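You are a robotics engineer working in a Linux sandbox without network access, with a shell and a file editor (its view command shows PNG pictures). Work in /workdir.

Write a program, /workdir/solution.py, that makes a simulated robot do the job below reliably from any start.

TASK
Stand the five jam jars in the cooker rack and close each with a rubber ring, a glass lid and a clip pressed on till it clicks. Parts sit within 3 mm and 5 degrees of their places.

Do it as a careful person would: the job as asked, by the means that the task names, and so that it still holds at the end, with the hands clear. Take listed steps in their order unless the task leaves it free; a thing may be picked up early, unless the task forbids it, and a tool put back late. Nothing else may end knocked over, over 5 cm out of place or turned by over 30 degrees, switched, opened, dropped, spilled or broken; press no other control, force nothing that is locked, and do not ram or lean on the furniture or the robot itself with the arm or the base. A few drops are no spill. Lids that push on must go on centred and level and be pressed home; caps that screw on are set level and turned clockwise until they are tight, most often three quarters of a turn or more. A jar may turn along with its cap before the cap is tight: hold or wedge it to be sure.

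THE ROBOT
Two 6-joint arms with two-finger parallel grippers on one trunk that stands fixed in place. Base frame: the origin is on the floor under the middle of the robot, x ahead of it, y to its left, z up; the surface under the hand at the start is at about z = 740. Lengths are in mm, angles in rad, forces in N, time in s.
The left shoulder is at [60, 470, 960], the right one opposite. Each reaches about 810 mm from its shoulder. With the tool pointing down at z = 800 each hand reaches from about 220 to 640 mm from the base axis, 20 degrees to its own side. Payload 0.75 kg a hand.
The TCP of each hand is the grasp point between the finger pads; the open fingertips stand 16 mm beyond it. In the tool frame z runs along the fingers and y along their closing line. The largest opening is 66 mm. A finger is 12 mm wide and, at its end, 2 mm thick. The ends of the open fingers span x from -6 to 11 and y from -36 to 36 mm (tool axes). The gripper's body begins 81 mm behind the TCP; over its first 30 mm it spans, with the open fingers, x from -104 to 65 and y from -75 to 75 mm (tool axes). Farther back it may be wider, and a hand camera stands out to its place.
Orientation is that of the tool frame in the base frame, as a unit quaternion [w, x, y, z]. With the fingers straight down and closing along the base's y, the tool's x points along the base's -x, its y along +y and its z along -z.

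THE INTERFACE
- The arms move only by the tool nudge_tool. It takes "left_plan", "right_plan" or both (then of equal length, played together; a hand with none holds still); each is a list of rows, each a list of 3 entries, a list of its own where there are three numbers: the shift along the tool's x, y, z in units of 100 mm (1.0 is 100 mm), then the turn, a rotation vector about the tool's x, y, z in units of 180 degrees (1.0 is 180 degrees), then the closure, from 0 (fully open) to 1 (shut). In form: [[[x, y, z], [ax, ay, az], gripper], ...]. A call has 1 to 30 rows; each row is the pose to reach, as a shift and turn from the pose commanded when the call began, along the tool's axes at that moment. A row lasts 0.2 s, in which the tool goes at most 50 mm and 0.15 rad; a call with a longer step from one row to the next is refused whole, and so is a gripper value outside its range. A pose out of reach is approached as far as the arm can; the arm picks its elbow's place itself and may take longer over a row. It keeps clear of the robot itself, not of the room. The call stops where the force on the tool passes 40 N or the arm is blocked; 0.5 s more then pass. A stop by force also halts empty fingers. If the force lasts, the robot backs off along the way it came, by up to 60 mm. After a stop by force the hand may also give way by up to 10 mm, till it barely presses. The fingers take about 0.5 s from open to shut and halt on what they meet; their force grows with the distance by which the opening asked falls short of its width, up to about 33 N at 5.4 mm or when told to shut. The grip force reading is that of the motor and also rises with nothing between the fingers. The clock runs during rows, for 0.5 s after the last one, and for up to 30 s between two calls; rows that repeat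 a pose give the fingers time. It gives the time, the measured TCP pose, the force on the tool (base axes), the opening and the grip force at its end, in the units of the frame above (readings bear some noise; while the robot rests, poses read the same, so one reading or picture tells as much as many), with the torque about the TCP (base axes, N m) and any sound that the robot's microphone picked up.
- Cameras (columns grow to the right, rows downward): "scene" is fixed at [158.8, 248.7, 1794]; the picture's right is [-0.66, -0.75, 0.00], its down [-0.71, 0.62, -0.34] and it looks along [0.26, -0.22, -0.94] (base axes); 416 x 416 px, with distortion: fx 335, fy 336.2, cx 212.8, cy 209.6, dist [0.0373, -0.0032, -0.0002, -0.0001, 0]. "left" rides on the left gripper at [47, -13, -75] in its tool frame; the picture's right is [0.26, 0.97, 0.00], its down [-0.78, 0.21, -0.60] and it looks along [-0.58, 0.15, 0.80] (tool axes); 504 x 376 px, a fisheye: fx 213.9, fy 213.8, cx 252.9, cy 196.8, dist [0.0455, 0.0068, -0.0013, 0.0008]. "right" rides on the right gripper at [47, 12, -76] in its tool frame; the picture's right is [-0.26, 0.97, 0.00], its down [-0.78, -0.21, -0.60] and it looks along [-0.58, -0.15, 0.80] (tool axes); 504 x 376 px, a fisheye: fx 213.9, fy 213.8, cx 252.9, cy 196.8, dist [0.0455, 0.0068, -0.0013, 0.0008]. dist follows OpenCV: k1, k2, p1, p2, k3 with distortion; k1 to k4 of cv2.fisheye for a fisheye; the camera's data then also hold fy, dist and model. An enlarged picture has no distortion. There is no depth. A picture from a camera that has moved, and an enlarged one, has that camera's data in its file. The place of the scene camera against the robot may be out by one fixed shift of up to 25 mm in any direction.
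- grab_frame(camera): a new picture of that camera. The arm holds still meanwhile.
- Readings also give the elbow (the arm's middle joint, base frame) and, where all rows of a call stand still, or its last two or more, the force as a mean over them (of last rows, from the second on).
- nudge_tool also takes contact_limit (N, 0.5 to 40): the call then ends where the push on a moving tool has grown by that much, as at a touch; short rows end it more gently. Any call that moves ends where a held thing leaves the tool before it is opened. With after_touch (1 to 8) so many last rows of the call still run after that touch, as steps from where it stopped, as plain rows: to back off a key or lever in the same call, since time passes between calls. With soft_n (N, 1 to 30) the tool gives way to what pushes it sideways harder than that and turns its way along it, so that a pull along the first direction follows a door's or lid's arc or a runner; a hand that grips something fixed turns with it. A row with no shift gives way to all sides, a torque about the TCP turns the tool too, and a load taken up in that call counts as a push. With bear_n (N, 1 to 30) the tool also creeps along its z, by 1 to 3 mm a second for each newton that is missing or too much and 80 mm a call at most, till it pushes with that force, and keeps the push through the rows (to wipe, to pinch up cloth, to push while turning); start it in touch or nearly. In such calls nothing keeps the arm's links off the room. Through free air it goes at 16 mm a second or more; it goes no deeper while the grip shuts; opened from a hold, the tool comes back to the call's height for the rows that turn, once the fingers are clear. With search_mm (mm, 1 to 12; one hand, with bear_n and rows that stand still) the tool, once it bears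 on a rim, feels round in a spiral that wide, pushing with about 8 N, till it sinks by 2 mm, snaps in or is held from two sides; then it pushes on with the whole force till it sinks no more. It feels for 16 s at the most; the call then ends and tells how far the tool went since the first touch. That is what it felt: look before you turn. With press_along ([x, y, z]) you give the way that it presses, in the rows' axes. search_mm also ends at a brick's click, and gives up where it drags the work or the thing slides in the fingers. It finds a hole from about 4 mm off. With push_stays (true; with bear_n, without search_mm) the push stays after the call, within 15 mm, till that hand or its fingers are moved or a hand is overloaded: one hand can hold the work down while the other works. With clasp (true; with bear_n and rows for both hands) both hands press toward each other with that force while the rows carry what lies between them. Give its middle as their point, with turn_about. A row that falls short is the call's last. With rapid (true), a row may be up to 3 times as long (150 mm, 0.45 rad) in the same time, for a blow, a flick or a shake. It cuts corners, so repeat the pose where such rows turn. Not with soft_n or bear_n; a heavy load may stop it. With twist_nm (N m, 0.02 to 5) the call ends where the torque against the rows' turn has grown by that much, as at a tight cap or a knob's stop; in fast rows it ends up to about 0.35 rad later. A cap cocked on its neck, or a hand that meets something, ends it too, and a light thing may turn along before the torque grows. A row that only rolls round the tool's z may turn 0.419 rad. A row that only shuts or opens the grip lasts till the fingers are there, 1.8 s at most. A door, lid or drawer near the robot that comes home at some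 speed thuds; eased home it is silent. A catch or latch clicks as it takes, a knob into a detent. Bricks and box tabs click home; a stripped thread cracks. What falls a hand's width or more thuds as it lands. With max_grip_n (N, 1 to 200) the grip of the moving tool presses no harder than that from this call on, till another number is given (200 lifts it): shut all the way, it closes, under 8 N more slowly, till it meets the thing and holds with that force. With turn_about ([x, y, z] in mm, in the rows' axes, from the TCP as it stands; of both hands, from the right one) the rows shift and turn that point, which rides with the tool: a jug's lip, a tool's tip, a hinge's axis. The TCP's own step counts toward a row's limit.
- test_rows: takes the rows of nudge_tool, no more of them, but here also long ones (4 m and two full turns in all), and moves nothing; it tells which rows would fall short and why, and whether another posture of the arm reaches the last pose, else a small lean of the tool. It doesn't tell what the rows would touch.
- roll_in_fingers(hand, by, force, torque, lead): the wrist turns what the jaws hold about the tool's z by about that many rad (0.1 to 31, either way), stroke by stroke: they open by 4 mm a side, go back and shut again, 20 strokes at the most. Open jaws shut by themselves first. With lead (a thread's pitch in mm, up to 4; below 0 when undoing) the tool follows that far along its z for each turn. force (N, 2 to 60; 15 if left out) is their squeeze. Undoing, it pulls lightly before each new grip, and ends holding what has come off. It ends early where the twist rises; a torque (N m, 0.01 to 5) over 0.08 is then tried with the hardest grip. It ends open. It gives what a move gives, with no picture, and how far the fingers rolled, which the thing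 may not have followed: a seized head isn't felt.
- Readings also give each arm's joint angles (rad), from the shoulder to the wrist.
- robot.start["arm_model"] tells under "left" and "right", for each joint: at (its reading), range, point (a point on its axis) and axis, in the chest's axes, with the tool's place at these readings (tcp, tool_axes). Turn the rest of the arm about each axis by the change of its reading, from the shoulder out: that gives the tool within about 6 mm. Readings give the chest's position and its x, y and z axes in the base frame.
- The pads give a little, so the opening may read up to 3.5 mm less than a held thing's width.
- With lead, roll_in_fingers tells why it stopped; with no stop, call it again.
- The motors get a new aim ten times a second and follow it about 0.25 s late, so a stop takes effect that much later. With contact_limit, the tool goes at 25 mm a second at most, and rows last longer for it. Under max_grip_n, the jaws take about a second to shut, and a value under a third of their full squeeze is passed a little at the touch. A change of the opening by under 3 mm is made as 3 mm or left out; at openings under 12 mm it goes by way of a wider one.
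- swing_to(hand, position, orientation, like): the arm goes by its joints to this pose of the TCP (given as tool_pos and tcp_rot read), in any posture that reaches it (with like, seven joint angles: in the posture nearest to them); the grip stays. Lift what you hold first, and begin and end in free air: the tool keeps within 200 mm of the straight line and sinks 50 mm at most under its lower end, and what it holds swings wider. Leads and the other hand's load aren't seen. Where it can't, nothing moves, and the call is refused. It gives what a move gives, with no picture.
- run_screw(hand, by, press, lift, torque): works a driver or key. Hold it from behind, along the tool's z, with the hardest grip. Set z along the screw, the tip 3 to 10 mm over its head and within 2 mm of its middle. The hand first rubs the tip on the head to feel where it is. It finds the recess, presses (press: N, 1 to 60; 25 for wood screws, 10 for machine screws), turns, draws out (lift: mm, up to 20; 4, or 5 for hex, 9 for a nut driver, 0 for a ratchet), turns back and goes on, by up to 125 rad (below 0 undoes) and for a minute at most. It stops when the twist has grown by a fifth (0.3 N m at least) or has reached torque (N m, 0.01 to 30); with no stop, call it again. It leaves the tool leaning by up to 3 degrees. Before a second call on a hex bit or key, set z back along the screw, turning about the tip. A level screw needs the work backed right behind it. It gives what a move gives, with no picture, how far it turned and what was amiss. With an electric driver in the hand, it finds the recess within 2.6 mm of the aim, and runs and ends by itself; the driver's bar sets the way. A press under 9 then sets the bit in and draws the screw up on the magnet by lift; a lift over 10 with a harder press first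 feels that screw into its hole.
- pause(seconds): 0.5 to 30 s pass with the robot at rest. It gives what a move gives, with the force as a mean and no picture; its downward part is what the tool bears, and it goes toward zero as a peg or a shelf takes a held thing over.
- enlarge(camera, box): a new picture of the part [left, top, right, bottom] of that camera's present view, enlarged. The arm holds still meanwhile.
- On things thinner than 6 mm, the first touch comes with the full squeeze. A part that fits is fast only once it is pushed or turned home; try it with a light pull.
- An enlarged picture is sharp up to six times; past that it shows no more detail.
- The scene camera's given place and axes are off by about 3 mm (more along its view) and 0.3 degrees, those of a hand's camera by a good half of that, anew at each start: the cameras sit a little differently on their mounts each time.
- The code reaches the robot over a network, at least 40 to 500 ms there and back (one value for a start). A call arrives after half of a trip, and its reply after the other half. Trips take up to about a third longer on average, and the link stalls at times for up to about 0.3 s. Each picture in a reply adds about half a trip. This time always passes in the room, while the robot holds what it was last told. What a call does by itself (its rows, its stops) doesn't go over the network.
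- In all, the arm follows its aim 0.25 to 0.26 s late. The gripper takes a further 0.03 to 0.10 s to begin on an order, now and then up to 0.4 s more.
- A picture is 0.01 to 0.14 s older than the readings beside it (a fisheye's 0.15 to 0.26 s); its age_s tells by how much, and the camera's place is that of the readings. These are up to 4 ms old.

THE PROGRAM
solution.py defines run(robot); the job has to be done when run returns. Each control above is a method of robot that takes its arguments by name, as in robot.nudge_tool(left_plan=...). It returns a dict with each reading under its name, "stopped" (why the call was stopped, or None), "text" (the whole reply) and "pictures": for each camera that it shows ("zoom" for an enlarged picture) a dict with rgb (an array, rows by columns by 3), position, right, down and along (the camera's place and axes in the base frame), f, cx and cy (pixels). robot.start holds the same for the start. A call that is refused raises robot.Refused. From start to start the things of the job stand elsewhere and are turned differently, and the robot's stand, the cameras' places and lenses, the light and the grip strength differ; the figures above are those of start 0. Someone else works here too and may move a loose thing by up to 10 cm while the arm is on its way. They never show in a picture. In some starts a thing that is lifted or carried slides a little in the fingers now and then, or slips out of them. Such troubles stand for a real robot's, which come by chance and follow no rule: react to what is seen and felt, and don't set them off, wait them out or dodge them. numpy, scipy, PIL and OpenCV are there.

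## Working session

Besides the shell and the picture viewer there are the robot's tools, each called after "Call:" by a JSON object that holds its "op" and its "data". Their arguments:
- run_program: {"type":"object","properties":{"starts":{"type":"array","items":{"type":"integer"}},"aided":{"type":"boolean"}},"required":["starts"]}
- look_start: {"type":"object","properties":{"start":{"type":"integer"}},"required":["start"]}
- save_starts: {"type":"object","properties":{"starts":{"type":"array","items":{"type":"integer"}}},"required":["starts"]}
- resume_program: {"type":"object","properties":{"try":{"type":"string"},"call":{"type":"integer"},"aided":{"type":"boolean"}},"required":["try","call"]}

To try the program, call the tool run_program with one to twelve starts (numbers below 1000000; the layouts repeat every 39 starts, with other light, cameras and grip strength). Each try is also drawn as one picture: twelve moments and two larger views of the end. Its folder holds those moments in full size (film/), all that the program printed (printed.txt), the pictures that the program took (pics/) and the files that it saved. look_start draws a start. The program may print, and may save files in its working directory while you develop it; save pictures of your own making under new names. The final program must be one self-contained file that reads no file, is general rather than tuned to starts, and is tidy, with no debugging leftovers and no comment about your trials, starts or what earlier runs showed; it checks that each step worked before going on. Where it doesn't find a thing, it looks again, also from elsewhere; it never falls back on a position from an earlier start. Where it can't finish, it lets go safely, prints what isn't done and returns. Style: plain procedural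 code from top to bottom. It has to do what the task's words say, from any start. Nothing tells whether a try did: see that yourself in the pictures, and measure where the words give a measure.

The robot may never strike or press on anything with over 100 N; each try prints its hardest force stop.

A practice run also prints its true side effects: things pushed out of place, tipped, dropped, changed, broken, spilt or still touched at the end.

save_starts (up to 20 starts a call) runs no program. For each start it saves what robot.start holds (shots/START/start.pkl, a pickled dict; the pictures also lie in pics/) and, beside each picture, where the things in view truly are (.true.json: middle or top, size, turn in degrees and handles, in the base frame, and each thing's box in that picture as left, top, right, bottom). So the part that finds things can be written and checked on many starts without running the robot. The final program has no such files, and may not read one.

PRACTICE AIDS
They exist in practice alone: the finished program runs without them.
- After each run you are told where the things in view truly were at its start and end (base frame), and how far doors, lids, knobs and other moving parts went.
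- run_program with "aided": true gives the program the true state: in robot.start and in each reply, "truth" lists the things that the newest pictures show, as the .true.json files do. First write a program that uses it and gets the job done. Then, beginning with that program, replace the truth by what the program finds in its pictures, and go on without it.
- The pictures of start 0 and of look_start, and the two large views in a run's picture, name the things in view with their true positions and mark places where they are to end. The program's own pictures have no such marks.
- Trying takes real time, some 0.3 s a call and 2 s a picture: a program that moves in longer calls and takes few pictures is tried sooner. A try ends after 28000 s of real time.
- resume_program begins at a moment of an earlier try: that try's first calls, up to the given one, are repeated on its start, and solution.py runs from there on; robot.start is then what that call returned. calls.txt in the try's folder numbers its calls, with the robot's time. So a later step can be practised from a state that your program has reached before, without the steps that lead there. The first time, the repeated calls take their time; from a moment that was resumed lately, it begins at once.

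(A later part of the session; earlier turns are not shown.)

```bash
cd /workdir && ls && wc -l src/*.py && cat build.sh && cat src/a_core.py
```

```text
__pycache__
build.sh
cal.pkl
cal1.py
cal2.py
cal3.py
dev_base.py
dev_vis.py
exp
geo1.py
geo2.py
geo3.py
geo4.py
geo5.py
geo6.py
lib0.py
pics
rackviews.pkl
runs
shots
show.py
sol.py
solution.py
src
src_old1
start0
t1.py
t10.py
t11.py
t12.py
t13.py
t14.py
t15.py
t15b.py
t16.py
t17.py
t18.py
t2.py
t3.py
t4.py
t5.py
t6.py
t7.py
t8.py
t9.py
v
  439 src/a_core.py
  147 src/b_rack.py
  181 src/c_parts.py
  177 src/d_world.py
   51 src/dev.py
  152 src/e_plan.py
  265 src/f_job.py
 1412 total
#!/bin/bash
cd /workdir; cat src/[a-z]_*.py | grep -v '#dev$' > sol.py
if [ "$1" = final ]; then cp sol.py solution.py; else cat src/[a-z]_*.py src/dev.py $1 > solution.py; fi; python3 -m py_compile solution.py sol.py
"""Stand five jam jars in the cooker rack and close each with a ring, a lid and a clip."""
import cv2
import numpy as np
from scipy.optimize import least_squares
from scipy.spatial.transform import Rotation

# ---------------------------------------------------------------- geometry (mm, rad)

TABLE = 740.0
UP = np.array([0.0, 0.0, 1.0])
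LEVEL = 0 * UP, np.eye(3)
SIDE = {"left": -1.0, "right": 1.0}
UPPER_ARM = np.array([60.0, 0.0, 300.0])
FOREARM = 300.0
HAND = 199.75
JOINT_LOW = np.array([-2.9, -1.7, 0.45, -2.0, -1.7, -2.95])
JOINT_HIGH = np.array([2.9, 1.22, 2.95, 2.0, 2.12, 2.95])


def turn(vector):
    return cv2.Rodrigues(np.asarray(vector, float))[0]


def turn_vector(matrix):
    return Rotation.from_matrix(matrix).as_rotvec()


def rot_y(angle):
    c, s = np.cos(angle), np.sin(angle)
    return np.array([[c, 0 * c, -s], [0 * c, 1 + 0 * c, 0 * c], [s, 0 * c, c]]).T


def rot_z(angle):
    c, s = np.cos(angle), np.sin(angle)
    return np.array([[c, s, 0 * c], [-s, c, 0 * c], [0 * c, 0 * c, 1 + 0 * c]]).T


def undone(axes):
    return np.swapaxes(axes, -1, -2)


def wrap(angle):
    return (angle + np.pi) % (2 * np.pi) - np.pi


def heading(vector):
    return np.arctan2(vector[..., 1], vector[..., 0])


def flat(angle):
    return np.array([np.cos(angle), np.sin(angle), 0.0])


def at_height(point, z):
    return np.array([point[0], point[1], z], float)


def apart(a, b):
    return np.hypot(a[..., 0] - b[..., 0], a[..., 1] - b[..., 1])


def aim(azimuth, lean):
    """Tool axes with the fingers down, leaning by lean toward azimuth and closing level."""
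    return rot_z(azimuth) @ rot_y(np.pi - lean)


def placed(pose, points):
    return pose[0] + np.asarray(points, float) @ pose[1].T


def composed(a, b):
    """Pose b, given in the frame of pose a. A pose is a place and a matrix of axes, or arrays of them."""
    return a[0] + (a[1] @ b[0][..., None])[..., 0], a[1] @ b[1]


def inverted(pose):
    return -pose[1].T @ pose[0], pose[1].T


def raised(pose, height):
    return pose[0] + height * UP, pose[1]


def moved(pose, change):
    """A pose after a shift and a turn along its own axes."""
    return composed(pose, (change[:3], turn(change[3:])))


def blend(a, b, part):
    return a[0] + (b[0] - a[0]) * part, turn(turn_vector(b[1] @ a[1].T) * part) @ a[1]


def circle(centre, radius, count=24):
    angles = (np.arange(count) + 0.5) * 2 * np.pi / count
    return np.asarray(centre, float) + radius * np.stack([np.cos(angles), np.sin(angles), 0 * angles], 1)


# ---------------------------------------------------------------- arm model

def shoulder(hand):
    return np.array([60.0, -470.0 * SIDE[hand], 960.0])


def chain(hand, q, faults=None):
    """Frames before each joint and at the tool; faults holds a small shift and turn for each."""
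    s = SIDE[hand]
    turns = [rot_z(s * q[0]), rot_y(q[1]), rot_y(q[2]), rot_z(s * q[3]), rot_y(q[4]), rot_z(s * q[5]), np.eye(3)]
    links = [0 * UP, UPPER_ARM, FOREARM * UP, 0 * UP, 0 * UP, HAND * UP, 0 * UP]
    place, axes, frames = shoulder(hand), np.eye(3), []
    for k in range(7):
        if faults is not None:
            place, axes = place + axes @ faults[k, :3], axes @ turn(faults[k, 3:])
        frames.append((place, axes))
        axes = axes @ turns[k]
        place = place + axes @ links[k]
    return frames


def tool_at(hand, q, faults=None):
    return chain(hand, q, faults)[-1]


def joints_for(hand, pose, like=None):
    """Joint angles for a pose as the motors read it, with the wrist turned as in like; out of reach, the arm is straight."""
    s, upper, bend = SIDE[hand], np.linalg.norm(UPPER_ARM), np.arctan2(UPPER_ARM[0], UPPER_ARM[2])
    wrist = pose[0] - HAND * pose[1][..., 2] - shoulder(hand)
    elbow = np.arccos(np.clip(((wrist ** 2).sum(-1) - upper ** 2 - FOREARM ** 2) / (2 * upper * FOREARM), -1, 1))
    lift = np.arctan2(apart(wrist, 0 * UP), wrist[..., 2]) - np.arctan2(FOREARM * np.sin(elbow), upper + FOREARM * np.cos(elbow))
    m = np.moveaxis(undone(rot_z(heading(wrist)) @ rot_y(lift + elbow)) @ pose[1], (-2, -1), (0, 1))
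    roll = 0.0 if like is None else s * like[3]
    sign = np.where(m[0, 2] * np.cos(roll) + m[1, 2] * np.sin(roll) > (-0.3 * abs(m[1, 2]) if like is None else 0), 1.0, -1.0)
    return np.array([s * heading(wrist), lift - bend, elbow + bend, s * np.arctan2(sign * m[1, 2], sign * m[0, 2]),
                     sign * np.arccos(np.clip(m[2, 2], -1, 1)), s * np.arctan2(sign * m[2, 1], -sign * m[2, 0])])


def finger_points(gap):
    """Points along the edges of one finger and then the other, in the tool frame."""
    return np.array([(x, s * y, 16 - back) for s in (-1, 1) for back in (0, 12, 28, 46, 66)
                     for x in (-1.35 - 0.36 * back, 9 + 0.1 * back) for y in (gap / 2, gap / 2 + 2 + min(0.55 * back, 30))])


ARM = {}
HEARD = []
FAULT_SPREAD = np.array([[40, 40, 8, .006, .006, .08],
                         [1.5, 1.5, 1.5, .005, .025, .005],
                         [1.5, 1.5, 1.5, .005, .025, .005],
                         [2, 2, 1.5, .008, .008, .06],
                         [2, 2, 1.5, .005, .06, .005],
                         [1.5, 1.5, 1.5, .005, .005, .06],
                         [2, 2, 2, .004, .004, .004]])


def true_pose(hand):
    arm = ARM[hand]
    return tool_at(hand, arm["q"], arm["faults"])


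def joints_to_reach(hand, pose, like=None, rounds=5):
    """What the joints must read for the tool to be truly at this pose."""
    q = joints_for(hand, pose, like)
    for _ in range(rounds):
        plain, real = tool_at(hand, q), tool_at(hand, q, ARM[hand]["faults"])
        q = joints_for(hand, (pose[0] + plain[0] - real[0], pose[1] @ undone(real[1]) @ plain[1]), like)
    return q


def joint_margin(q):
    """How far the joints are from their limits, and the wrist from being straight."""
    return np.minimum(np.minimum(q.T - JOINT_LOW, JOINT_HIGH - q.T).min(-1), abs(q[4]) - 0.22)


def fit_faults(hand):
    """Fit the arm's faults to all poses at which its camera was truly located."""
    arm = ARM[hand]
    faults = arm["faults"].copy()
    for _ in range(5):
        rows, misses = [np.diag(1 / FAULT_SPREAD.ravel())], [-(faults / FAULT_SPREAD).ravel()]
        for q, seen in arm["located"]:
            frames = chain(hand, q, faults)
            place, axes = frames[-1]
            slope = np.hstack([np.block([[a, np.cross(a.T, place - p).T], [0 * a, a]]) for p, a in frames])
            weight = np.array([2.5, 2.5, 2.5, 500, 500, 500])
            miss = np.r_[seen[0] - place, turn_vector(seen[1] @ axes.T)] * weight
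            trust = 1.0 if arm["rough"] else min(1.0, (4.0 / (np.linalg.norm(miss) + 1e-9)) ** 0.5)
            rows.append(trust * slope * weight[:, None])
            misses.append(trust * miss)
        faults += np.linalg.lstsq(np.vstack(rows), np.hstack(misses), rcond=None)[0].reshape(7, 6)
        arm["rough"] = False
    arm["faults"] = faults


# ---------------------------------------------------------------- motion

def take_readings(reply):
    for hand in SIDE:
        w, x, y, z = reply[hand + "_tcp_rot"]
        read = np.array(reply[hand + "_tool_pos"], float), Rotation.from_quat([x, y, z, w]).as_matrix()
        ARM[hand].update(read=read, q=joints_for(hand, read, np.delete(reply[hand + "_joint angles"], 2)), gap=reply[hand + "_finger_gap"],
                         force=np.array(reply.get(hand + "_mean force", reply[hand + "_force"])))
    HEARD.extend(line for line in reply.get("text", "").splitlines() if line.startswith("heard"))
    return reply


def set_up_arms(robot):
    for hand in SIDE:
        ARM[hand] = dict(faults=np.zeros((7, 6)), located=[], views=[], rough=True, closure=0.0, parked=False, load=np.zeros((0, 3)),
                         lag=np.array([[0, -22, -9, 0, 0, 0], [5.5, 13, 5, 3, 2, 4]]).T * 1e-3,
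                         doubt=np.array([np.eye(2) * 0.003 ** 2] * 6))
    take_readings(robot.start)
    for hand, arm in ARM.items():
        view = as_view(robot.start["pictures"][hand])
        place, axes = arm["sent"] = arm["read"]
        arm["lens"] = view
        arm["mount"] = axes.T @ (view["place"] - place), axes.T @ view["axes"]


def lag_scale(hand, q):
    """The shoulder sags and rubs the more, the farther out the wrist is."""
    return np.array([1, max(apart(chain(hand, q)[4][0], shoulder(hand)), 220) / 520, 1, 1, 1, 1])


def lag_for(hand, q, way):
    """How far each joint's command must lead it; way runs from -1 (back) over 0 (at rest) to 1."""
    sag, rub = ARM[hand]["lag"].T
    return (sag + way * rub) * lag_scale(hand, q)


def learn_lag(hand, aimed, way):
    """Filter each driven joint's sag and friction from how far short of its command it came to rest."""
    arm = ARM[hand]
    seen = (aimed - arm["q"]) / lag_scale(hand, arm["q"])
    for j in np.flatnonzero(abs(way) == 1):
        slope, doubt = np.array([1, way[j]]), arm["doubt"][j]
        gain = doubt @ slope / (slope @ doubt @ slope + 0.0012 ** 2)
        arm["lag"][j] += gain * np.clip(seen[j] - slope @ arm["lag"][j], -0.015, 0.015)
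        doubt -= np.outer(gain, slope @ doubt)


def send(robot, hand, poses, closures=None):
    """Play commanded poses, cut into rows that the robot accepts."""
    arm = ARM[hand]
    closures = closures or [arm["closure"]] * len(poses)
    steps, before = [], arm["sent"]
    for pose, closure in zip(poses, closures):
        count = 1 + int(max(np.linalg.norm(pose[0] - before[0]) / 48, np.linalg.norm(turn_vector(pose[1] @ before[1].T)) / 0.14))
        steps += [(blend(before, pose, (k + 1) / count), closure) for k in range(count)]
        before = pose
    for first in range(0, len(steps), 30):
        place, axes = arm["sent"]
        part = steps[first:first + 30]
        rows = [[(axes.T @ (p - place) / 100).tolist(), (turn_vector(axes.T @ a) / np.pi).tolist(), float(c)] for (p, a), c in part]
        reply = take_readings(robot.nudge_tool(**{hand + "_plan": rows}))
        arm["sent"], arm["closure"] = part[-1]
        if "commanded pose is now the measured" in reply["text"]:
            arm["sent"] = arm["read"]
        if reply["stopped"]:
            break
    return reply


def follow(robot, hand, goals, step=35.0, touching=False):
    """Go through true poses on straight lines, leading each joint by its sag and friction."""
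    arm = ARM[hand]
    before, first, poses = arm["read"], arm["q"], []
    q = first
    for goal in goals:
        goal = tool_at(hand, joints_to_reach(hand, goal, q))
        count = 1 + int(max(np.linalg.norm(goal[0] - before[0]) / step, np.linalg.norm(turn_vector(goal[1] @ before[1].T)) / 0.11))
        for k in range(count):
            q, q_before = joints_for(hand, blend(before, goal, (k + 1) / count), q), q
            way = np.clip((q - q_before) * count / 0.0015, -1, 1)
            aimed = q + lag_for(hand, q, way)
            poses.append(tool_at(hand, aimed))
        before = goal
    waist_at_rest = tool_at(hand, q + lag_for(hand, q, way * [0, 1, 1, 1, 1, 1]))
    reply = send(robot, hand, poses + [poses[-1], waist_at_rest])
    arm["doubt"] += np.diag([1, 0.05]) * (0.0004 + min(0.003, 0.015 * abs(q - first).max())) ** 2
    if not (reply["stopped"] or touching) and abs(arm["q"][4]) > 0.2 and arm["q"][2] > 0.42:
        learn_lag(hand, aimed, way)
    return not reply["stopped"]


def by_wrist(hand, goal, point):
    """The goal, tilted a little about a point of the tool so that the wrist need only rise or sink."""
    target, lever = goal[0] + goal[1] @ point, goal[1] @ (point + HAND * UP)
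    place, axes = true_pose(hand)
    wanted = target - place + HAND * axes[:, 2]
    wanted[2] = -np.sqrt(max(lever @ lever - wanted[:2] @ wanted[:2], 1))
    tilt = np.cross(lever, wanted) / (lever @ lever)
    axes = turn(tilt * min(1, 0.02 / (np.linalg.norm(tilt) + 1e-9))) @ goal[1]
    return target - axes @ point, axes


def lower(robot, hand, goal, entry, point):
    """Come straight down to a pose, with a point of the tool in line from entry mm above it; False if held up on the way."""
    def miss():
        return placed(true_pose(hand), point) - placed(goal, point)

    free = follow(robot, hand, [raised(goal, entry + 20)], 8)
    for height in entry + np.array([10, 1, 0, -1, -2]):
        if not free or (height <= entry and (apart(miss(), 0 * UP) < 0.9 or miss()[2] < entry - 1.5)):
            break
        free = follow(robot, hand, [by_wrist(hand, raised(goal, min(height, miss()[2] - 0.7)), point)], 4)
    for height in np.linspace(entry, 0, 2 + int(entry // 13))[1:]:
        free = free and follow(robot, hand, [by_wrist(hand, raised(goal, height), point)], 4, touching=True) and miss()[2] < height + 5
    return free


def set_gap(robot, hand, gap):
    """Ask the fingers for this opening and wait for them."""
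    closure = float(np.clip(1 - gap / 66.0, 0, 1))
    return send(robot, hand, [ARM[hand]["sent"]] * 3, [closure] * 3)


def swing(robot, hand, q):
    """Move the arm by its joints, through free air."""
    arm = ARM[hand]
    q = q + lag_for(hand, q, np.sign(q - arm["q"]))
    place, axes = tool_at(hand, q)
    x, y, z, w = Rotation.from_matrix(axes).as_quat().tolist()
    try:
        reply = take_readings(robot.swing_to(hand=hand, position=place.tolist(), orientation=[w, x, y, z], like=np.insert(q, 2, 0).tolist()))
    except robot.Refused:
        say("SWING REFUSED", q)  #dev
        reply = send(robot, hand, [tool_at(hand, between) for between in np.linspace(arm["q"], q, 12)])
    arm["sent"] = arm["read"] if reply["stopped"] else (place, axes)
    arm["doubt"] += np.diag([1, 0.05]) * 0.003 ** 2
    arm["parked"] = False
    return not reply["stopped"] and not send(robot, hand, [arm["sent"]])["stopped"]


# ---------------------------------------------------------------- cameras

def as_view(picture):
    return dict(picture, place=np.array(picture["position"], float),
                axes=turn(turn_vector(np.array([picture["right"], picture["down"], picture["along"]], float).T)))


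def project(view, points):
    d = (np.asarray(points, float) - view["place"]) @ view["axes"]
    k = view.get("dist")
    if view.get("model") == "fisheye":
        radius = np.hypot(d[..., 0], d[..., 1]) + 1e-9
        angle = np.arctan2(radius, d[..., 2])
        gain = angle * np.polyval([k[3], k[2], k[1], k[0], 1], angle ** 2) / radius
    else:
        gain = 1 / np.maximum(d[..., 2], 1e-3)
        if k is not None:
            gain = gain * np.polyval([k[1], k[0], 1], np.minimum((d[..., 0] ** 2 + d[..., 1] ** 2) * gain ** 2, 2))
    return np.stack([view["cx"] + view["f"] * gain * d[..., 0], view["cy"] + view.get("fy", view["f"]) * gain * d[..., 1]], -1)


def seen_from(view, hand, pose):
    """The same picture with its camera put where it is when the tool has this pose."""
    place, axes = ARM[hand]["mount"]
    return dict(view, place=pose[0] + pose[1] @ place, axes=pose[1] @ axes)


def tool_of(view, hand):
    place, axes = ARM[hand]["mount"]
    tool_axes = view["axes"] @ axes.T
    return view["place"] - tool_axes @ place, tool_axes


def look(robot, hand, points, margin=8):
    """An enlarged picture of these points from the hand's camera, at its true place."""
    pixels = project(seen_from(ARM[hand]["lens"], hand, true_pose(hand)), points)
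    low = np.clip(pixels.min(0) - margin, [45, 0], [420, 330])
    high = np.clip(pixels.max(0) + margin, low + 30, [460, 375])
    view = as_view(robot.enlarge(camera=hand, box=[int(v) for v in (*low, *high)])["pictures"]["zoom"])
    arm = ARM[hand]
    q = joints_for(hand, (arm["read"][0], view["axes"] @ arm["mount"][1].T), arm["q"])
    hidden = np.zeros(view["rgb"].shape[:2], np.float32)
    for finger in finger_points(arm["gap"]).reshape(2, -1, 3):
        cv2.fillConvexPoly(hidden, cv2.convexHull(project(seen_from(view, hand, LEVEL), finger).clip(-9999, 9999).astype(np.int32)), 1)
    return dict(seen_from(view, hand, tool_at(hand, q, arm["faults"])), hand=hand, q=q, fingers=hidden)


def sample(image, pixels):
    grid = pixels.reshape(-1, pixels.shape[-2], 2).astype(np.float32)
    values = cv2.remap(image, grid[..., 0], grid[..., 1], cv2.INTER_LINEAR, borderMode=cv2.BORDER_CONSTANT, borderValue=[np.nan] * 4)
    return values.reshape(pixels.shape[:-1] + image.shape[2:])


def plan_grid(centre, half, grain):
    steps = np.arange(-half, half + grain / 2, grain)
    x, y = np.meshgrid(steps, steps, indexing="ij")
    return np.stack([x, y, 0 * x], -1) + centre


def brightness(view, blur=0.7):
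    return cv2.GaussianBlur(view["rgb"].astype(np.float32).mean(2), (0, 0), blur)


def log_colours(view, blur=0.8):
    return np.log(cv2.GaussianBlur(view["rgb"].astype(np.float32), (0, 0), blur) + 20)


def is_table(colours):
    return colours[..., 0] - colours[..., 1] < -0.17


def shifted(view, change):
    return dict(view, place=view["place"] + change[:3], axes=turn(change[3:]) @ view["axes"])


def outline_pixels(view, points, along, outward):
    """Pixels of outline points, and the unit normals there that point outward."""
    pixels = project(view, points)
    step = project(view, points + 0.1 * along) - pixels
    normals = np.stack([step[:, 1], -step[:, 0]], 1)
    normals /= np.linalg.norm(normals, axis=1)[:, None] + 1e-12
    side = ((project(view, points + 0.1 * outward) - pixels) * normals).sum(1)
    return pixels, normals * np.where(side > 0, 1, -1)[:, None]


def find_edges(image, pixels, normals, reach, least, ridge=False):
    """Along each normal, where the image falls most steeply, or where it has a thin bright line."""
    offsets = np.arange(-reach - 2, reach + 2.01, 0.5)
    values = sample(image, pixels[:, None] + normals[:, None] * offsets[None, :, None])
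    if ridge:
        strength = values[:, 4:-4] - np.maximum(values[:, :-8], values[:, 8:])
    else:
        strength = values[:, 2:-6] - values[:, 6:-2]
    strength, offsets = np.nan_to_num(strength), offsets[4:-4]
    best = np.argmax(strength * (1 - 0.4 * (offsets / reach) ** 2), 1)
    inner = np.clip(best, 1, len(offsets) - 2)
    a, b, c = (strength[np.arange(len(pixels)), inner + k] for k in (-1, 0, 1))
    offset = offsets[inner] + 0.5 * np.clip(0.5 * (a - c) / np.minimum(a - 2 * b + c, -1e-6), -1, 1)
    return pixels + normals * offset[:, None], (best == inner) & (b > least)


def round_outline(centre, radius, count, sign=1):
    outward = circle(0 * UP, 1, count)
    return centre + radius * outward, np.cross(UP, outward), sign * outward


def joined(outlines):
    return [np.vstack(part) for part in zip(*outlines)]
```

```bash
cd /workdir && cat src/f_job.py src/dev.py exp/full.py
```

```text
# ---------------------------------------------------------------- taking and putting

UNDER = {"jar": "socket", "ring": "jar", "lid": "ring", "clip": "lid"}
WIDTH = {"jar": 55, "ring": 12, "lid": 55, "clip": 61}
ENTRY = {"jar": 19, "ring": 9, "lid": 8, "clip": 29}
STIFFNESS = np.array([330, 330, 330, 100, 140, 40])


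def lowest_tip(pose):
    return placed(pose, FINGERTIP)[:, 2].min()


def angle_between(a, b):
    return np.linalg.norm(turn_vector(a[1] @ b[1].T))


def sight(robot, hand, kind, near):
    """The pose of a part from close by, or None if it is not about where it should be."""
    view = look(robot, hand, np.vstack([circle(near[0], 52), circle(near[0] + HEIGHT[kind] * UP, 52)]), 2)
    return locate(view, kind, near)


def in_hand(view, kind, held):
    """A held part's pose in the tool frame as the picture shows it, or None; it may have slid or swung between the pads."""
    tool, pads = tool_of(view, view["hand"]), (FINGERTIP.mean(0), np.eye(3))
    between = composed(inverted(pads), held)
    points, along = solid_outline(kind, placed(inverted(composed(tool, held)), view["place"]))
    outline = placed(between, points), along @ between[1].T
    (near, fair), (far, better) = (fit_outline(view, outline, composed(tool, pads), spread)
                                   for spread in ([1.5, 2.5, 1.5, 0.03, 0.04, 0.04], [6, 3, 6, 0.04, 0.35, 0.04]))
    note(view, "held", kind, composed(near, between), fair, composed(tool, held))  #dev
    if better > fair + 0.03: note(view, "  HELD WIDE", kind, composed(far, between), better, composed(tool, held))  #dev
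    if max(fair, better) < 0.55:
        return None
    return composed(inverted(tool), composed(far if better > fair + 0.03 else near, between))


def is_gripping(move):
    gap = ARM[move["hand"]]["gap"]
    return abs(gap - WIDTH[move["kind"]]) < 3 if move["gap"] > 20 else gap < 4


def let_go(robot, move):
    """Open the fingers, lift them clear and open them all the way."""
    hand = move["hand"]
    set_gap(robot, hand, move["gap"])
    ARM[hand]["load"] = np.zeros((0, 3))
    if true_pose(hand)[0][2] < OVERHEAD - 30:
        follow(robot, hand, [raised(true_pose(hand), HOVER)], 10)
    if move["gap"] < 66:
        set_gap(robot, hand, 66)


def take(robot, move):
    """Shut the fingers on a part; gives its pose in the tool frame, or None with the hand open and clear."""
    hand, kind, part = move["hand"], move["kind"], move["part"]
    planned = composed(part["pose"], move["hold"])
    make_way_for(robot, hand)
    if not travel(robot, hand, raised(planned, HOVER), joints_to_reach(hand, planned)):
        return None
    pose = sight(robot, hand, kind, part["pose"])
    if pose is None:
        forget(part)
        return None
    part["pose"], goal = pose, composed(pose, move["hold"])
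    if apart(goal[0], planned[0]) > 10 or angle_between(goal, planned) > 0.25:
        return None
    if move["gap"] < 66:
        set_gap(robot, hand, move["gap"])
    entry = pose[0][2] + min(HEIGHT[kind], FLANGE) + 3 - lowest_tip(goal)
    if lower(robot, hand, goal, entry, FINGERTIP.mean(0)):
        set_gap(robot, hand, 0)
        say("grip", kind, ARM[hand]["gap"], "miss", true_pose(hand)[0] - goal[0], "F", ARM[hand]["force"])  #dev
        if is_gripping(move):
            return composed(inverted(true_pose(hand)), pose)
    say("NOT GRIPPED", true_pose(hand)[0] - goal[0], "F", ARM[hand]["force"])  #dev
    let_go(robot, move)
    return None


def has_snapped():
    return any("snap" in sound or "click" in sound for sound in HEARD)


def press(robot, hand, point):
    """Push straight down through a point of the tool, harder and harder till something snaps; then ease off."""
    arm = ARM[hand]
    heights = composed(tool_at(hand, arm["q"][:, None] + 1e-4 * np.eye(6, 7), arm["faults"]), (point, np.eye(3)))[0][:, 2]
    torques = (heights[6] - heights[:6]) / 0.1
    start = joints_for(hand, arm["sent"], arm["q"])
    p0 = true_pose(hand)  #dev
    for force in range(6, 48, 4):
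        if has_snapped() or send(robot, hand, [tool_at(hand, start + force * torques / STIFFNESS)] * 3)["stopped"]:
            break
        if has_snapped() or force > 40: say("press", force, "F", arm["force"], "moved", placed(true_pose(hand), point) - placed(p0, point), np.degrees(angle_between(p0, true_pose(hand))), HEARD)  #dev
    rest = tool_at(hand, arm["q"] + lag_for(hand, arm["q"], 0))
    send(robot, hand, [blend(arm["sent"], rest, part) for part in (0.35, 0.7, 1, 1)])
    return has_snapped()


def put(robot, move, held):
    """Bring a held part down at its end, and press a clip home; gives the part's pose there, or None."""
    hand, kind, stack, end = move["hand"], move["kind"], move["stack"], move["end"]
    entry, goal = ENTRY[kind] if stack else 6, composed(end, inverted(held))
    room = clearance((goal[0][None], goal[1][None]), hand_points(move["gap"]), obstacles(end[0]))[0]
    say("room", room, joint_margin(joints_to_reach(hand, goal)))  #dev
    if room < -1.5 or joint_margin(joints_to_reach(hand, goal)) < -0.01:
        return None
    if not travel(robot, hand, raised(goal, entry + 27), joints_to_reach(hand, goal)):
        return None
    below = at_height(end[0], SEAT[UNDER[kind]]), np.eye(3)
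    points = placed(composed(true_pose(hand), held), outline_of(kind)[0])
    view = look(robot, hand, np.vstack([points, placed(below, outline_of(UNDER[kind])[0])]) if stack else points, 20)
    held = in_hand(view, kind, held)
    if held is None:
        return None
    if stack:
        seen, quality = fit_outline(view, outline_of(UNDER[kind]), below, [4, 4, 1.5, 0, 0, 0])
        note(view, "under", UNDER[kind], seen, quality, below)  #dev
        if quality < 0.5:
            return None
        end = end[0] + seen[0] - below[0], end[1]
    goal, point = composed(end, inverted(held)), placed(held, [-15, 0, 7] if kind == "clip" else 0 * UP)
    HEARD.clear()
    down = lower(robot, hand, raised(goal, max(-1.0, TABLE - lowest_tip(goal))), entry, point)
    say("down", down, "miss", placed(true_pose(hand), point) - placed(goal, point), "F", ARM[hand]["force"])  #dev
    return end if down and (kind != "clip" or not stack or press(robot, hand, point)) else None


def is_seated(pose, end):
    return abs(pose[0][2] - end[0][2]) < 2 and apart(pose[0], end[0]) < 3.5 and pose[1][2, 2] > np.cos(0.06)


def carry_out(robot, move):
    """Make one move and look at the result; False if it did not work. A part that will not go on is put back."""
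    hand, kind, part = move["hand"], move["kind"], move["part"]
    TAG[0] = kind  #dev
    say("MOVE", kind, hand, round(np.degrees(np.arcsin(-move["hold"][1][2, 0]))), move["gap"], move["cost"], part["pose"][0], "->", move["end"][0], "seat" if move["stack"] else "relay")  #dev
    held, end = take(robot, move), None
    if held is None:
        return False
    forget(part)
    taken_at = true_pose(hand)
    ARM[hand]["load"] = placed(held, circle(0 * UP, 34, 8))
    for _ in range(3):
        if true_pose(hand)[0][2] < OVERHEAD - 30:
            follow(robot, hand, [raised(true_pose(hand), 32)], 8)
        if is_gripping(move):
            held = in_hand(look(robot, hand, placed(composed(true_pose(hand), held), outline_of(kind)[0]), 25), kind, held)
        end = put(robot, move, held) if held is not None and is_gripping(move) else None
        if end is not None or held is None or not is_gripping(move):
            break
    if end is None:
        say("PUT FAILED", is_gripping(move))  #dev
        if is_gripping(move) and travel(robot, hand, raised(taken_at, HOVER), joints_to_reach(hand, taken_at)):
            lower(robot, hand, raised(taken_at, 1), 10, FINGERTIP.mean(0))
            PARTS.append(part)
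        let_go(robot, move)
        return False
    let_go(robot, move)
    snapped = kind == "clip" and move["stack"] is not None
    if snapped: view = look(robot, hand, placed(end, outline_of(kind)[0]), 35); note(view, "left", kind, *fit_part(view, kind, end, [3, 3, 3, .1, .1, .1]), end); lid = end[0] - 11.4 * UP, np.eye(3); note(view, "  on", "lid", *fit_part(view, "lid", lid, [3, 3, 3, 0, 0, 0]), lid)  #dev
    pose = end if snapped else sight(robot, hand, kind, end)
    if pose is not None:
        PARTS.append(dict(kind=kind, pose=pose, quality=1.0, seated=snapped or is_seated(pose, end)))
    return pose is not None


# ---------------------------------------------------------------- the job

def get_bearings(robot):
    """Find the rack and learn on it how both arms and their fingers differ from their readings."""
    park(robot, "right")
    park(robot, "left")
    first = find_rack(robot)
    if first is None:
        return False
    for hand in sorted(SIDE, key=lambda hand: hand != first):
        calibrated = calibrate(robot, hand)
        park(robot, hand)
        say("calibrated", hand, len(ARM[hand]["located"]))  #dev
        if not calibrated:
            return False
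        measure_fingers(robot, hand)
    find_handles(ARM["left"]["views"] + ARM["right"]["views"])
    STACKS[:] = [dict(place=place, done=0, tab=0.0, tries=0) for place in on_rack(SOCKETS)]
    return True


def search(robot, kinds):
    """Go over the table from new vantages for as long as a part of these kinds is missing."""
    for shift, swivel in ((0, 0.0), (80, 0.5), (-60, -0.5)):
        survey(robot, patches(shift), swivel, kinds)


def look_again(robot, move):
    """After a move has failed: see whether the rack has shifted, what stands on it, and where a lost part lies."""
    kind, stack = move["kind"], move["stack"]
    TAG[0] = "again"  #dev
    survey(robot, [at_height(place, TABLE) for place in (move["part"]["pose"][0], true_pose(move["hand"])[0])], 0.0, [kind])
    view = look_over(robot, RACK["centre"], radius=200) if stack else None
    if view is None:
        return
    follow_rack(view)
    if kind != "clip" and not parts_at(stack):
        seat = at_height(stack["place"], SEAT[kind]), np.eye(3)
        pose = locate(view, kind, seat)
        if pose is not None:
            PARTS.append(dict(kind=kind, pose=pose, quality=1.0, seated=is_seated(pose, seat)))
    note_parts(view, RACK["centre"])


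def work_on(robot, stack):
    """Take one step toward the next part of a stack."""
    kind = KINDS[stack["done"]]
    for part in parts_at(stack):
        if part.get("seated"):
            forget(part)
            stack.update(done=stack["done"] + 1, tries=0, place=at_height(part["pose"][0], PLATE) if kind != "clip" else stack["place"])
            if kind == "ring":
                stack["tab"] = heading(part["pose"][1][:, 0])
            return
    stack["tries"] += 1
    if not any(part["kind"] == kind for part in PARTS):
        search(robot, [kind])
    parts = parts_at(stack) or [part for part in PARTS if part["kind"] == kind]
    move = plan_move(parts, stack) if parts else None
    if move is None:
        say("NO MOVE", kind, [part["pose"][0] for part in parts])  #dev
        stack["tries"] += 3
    elif not carry_out(robot, move):
        look_again(robot, move)


def fill_rack(robot):
    """All jars, then all rings, lids and clips; each time first the stack farthest from the side they come from."""
    for part in PARTS[:]:
        move = plan_move([part], STACKS[0], directly=False) if in_the_racks_lee(part) else None
        if move is not None and not carry_out(robot, move):
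            look_again(robot, move)
    while unfinished := [stack for stack in STACKS if stack["done"] < len(KINDS) and stack["tries"] < 9]:
        if len({stack["done"] for stack in STACKS}) == 1 and not any(stack["tries"] for stack in STACKS): keep()  #dev
        work_on(robot, min(unfinished, key=lambda stack: (stack["done"], stack["place"][1] * (-1 if stack["done"] in (1, 2) else 1) - stack["place"][0])))


def run(robot):
    set_up_arms(robot)
    if get_bearings(robot):
        TAG[0] = "survey"  #dev
        survey(robot, patches())
        map_large_things()
        drop_false_parts()
        say("missing", [missing(kind) for kind in KINDS], RACK)  #dev
        search(robot, KINDS)
        keep()  #dev
        fill_rack(robot)
    else:
        print("Not done: the cooker rack could not be found and measured, so nothing was moved.")
    for hand in SIDE:
        park(robot, hand)
    for stack in STACKS:
        if stack["done"] < len(KINDS):
            print("Not done: the place near x %.0f, y %.0f lacks its %s." % (*stack["place"][:2], ", ".join(KINDS[stack["done"]:])))


# ---- development only
import pickle, sys, time, traceback
np.set_printoptions(precision=1, suppress=True, linewidth=220)
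LOG=[]; OUT=open('out.txt','w'); NCALL=[0]
def say(*a):
    print(f'[{NCALL[0]}]',*[round(float(x),2) if isinstance(x,(float,np.floating)) else x for x in a],file=OUT); OUT.flush()
class Spy:
    def __init__(s,r): s.r=r; s.start=r.start; s.Refused=r.Refused; s.truth=r.start.get('truth')
    def __getattr__(s,n):
        f=getattr(s.r,n)
        def g(**kw):
            rep=f(**kw); NCALL[0]+=1
            if 'left_tool_pos' in rep and n!='enlarge': LOG.append(dict(n=n,call=NCALL[0],hands=[h for h in SIDE if h+'_plan' in kw or kw.get('hand')==h],rep={k:v for k,v in rep.items() if k not in ('pictures','truth','text')}))
            if 'truth' in rep: s.truth=rep['truth']
            if rep.get('stopped'): say('STOP',rep['stopped'][:200])
            for l in rep['text'].split('\n'):
                if any(w in l for w in ('sound','click','thud','heard','short','reach','slid')) and l!='heard: snap': say('TEXT',l[:200])
            return rep
        return g
_send=send
def send(robot,hand,poses,closures=None,**o):
    n=len(LOG); r=_send(robot,hand,poses,closures,**o); LOG[-1]['cmd']=[joints_for(hand,p,ARM[hand]['q']) for p in poses]; LOG[-1]['hand']=hand; LOG[-1]['q']=ARM[hand]['q']; LOG[-1]['tag']=TAG[0]; return r
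def keep(name='state'):
    A={h:dict(a,views=[]) for h,a in ARM.items()}
    pickle.dump((A,RACK,PARTS,STACKS,MAP,NCALL[0]),open(f'{name}_{NCALL[0]}.pkl','wb')); say('kept',name)
def restore(robot,path):
    a,r,p,st,m,n=pickle.load(open(path,'rb')); ARM.update(a); RACK.update(r); NCALL[0]=n; PARTS[:]=p; STACKS[:]=st; MAP.update(m)
VIEWS=[]
_look=look
def look(robot,hand,points,margin=8):
    v=_look(robot,hand,points,margin); v['call']=NCALL[0]; v['tag']=TAG[0]; v['mount']=ARM[hand]['mount']; v['gap']=ARM[hand]['gap']; v['rack']=dict(RACK); v['tool']=tool_of(v,hand); VIEWS.append(v); return v
TAG=['']
def truth(robot,name): return [t for t in robot.start['truth'] if t['name']==name]
job=run
def run(robot):
    robot=Spy(robot); t0=time.time()
    try: main(robot)
    except Exception: say(traceback.format_exc()); print('EXC')
    say('real',time.time()-t0,'cpu',time.process_time())
    say('DONE',[s['done'] for s in STACKS]); [v.update(fingers=v['fingers'].astype(np.uint8)) for v in VIEWS]; pickle.dump(VIEWS,open('views.pkl','wb')); pickle.dump(LOG,open('log.pkl','wb'))
def note(view,what,kind,pose,quality,expected):
    view.setdefault('fits',[]).append((kind,pose)); view.setdefault('notes',[]).append((what,kind,pose,quality,expected)); say(' ',what,kind,round(quality,2),pose[0]-expected[0],'deg',np.degrees(turn_vector(pose[1]@expected[1].T)))
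def resume(robot,run):
    import glob
    f=sorted(glob.glob(f'/workdir/runs/{run}/state_*.pkl'),key=lambda f:int(f.split('_')[-1][:-4]))
    for p in f:
        a=pickle.load(open(p,'rb'))[0]
        if all(np.linalg.norm(a[h]['read'][0]-robot.start[h+'_tool_pos'])<4 for h in SIDE): restore(robot,p); return say('resumed',p)
    raise RuntimeError('no state')
main=job
```

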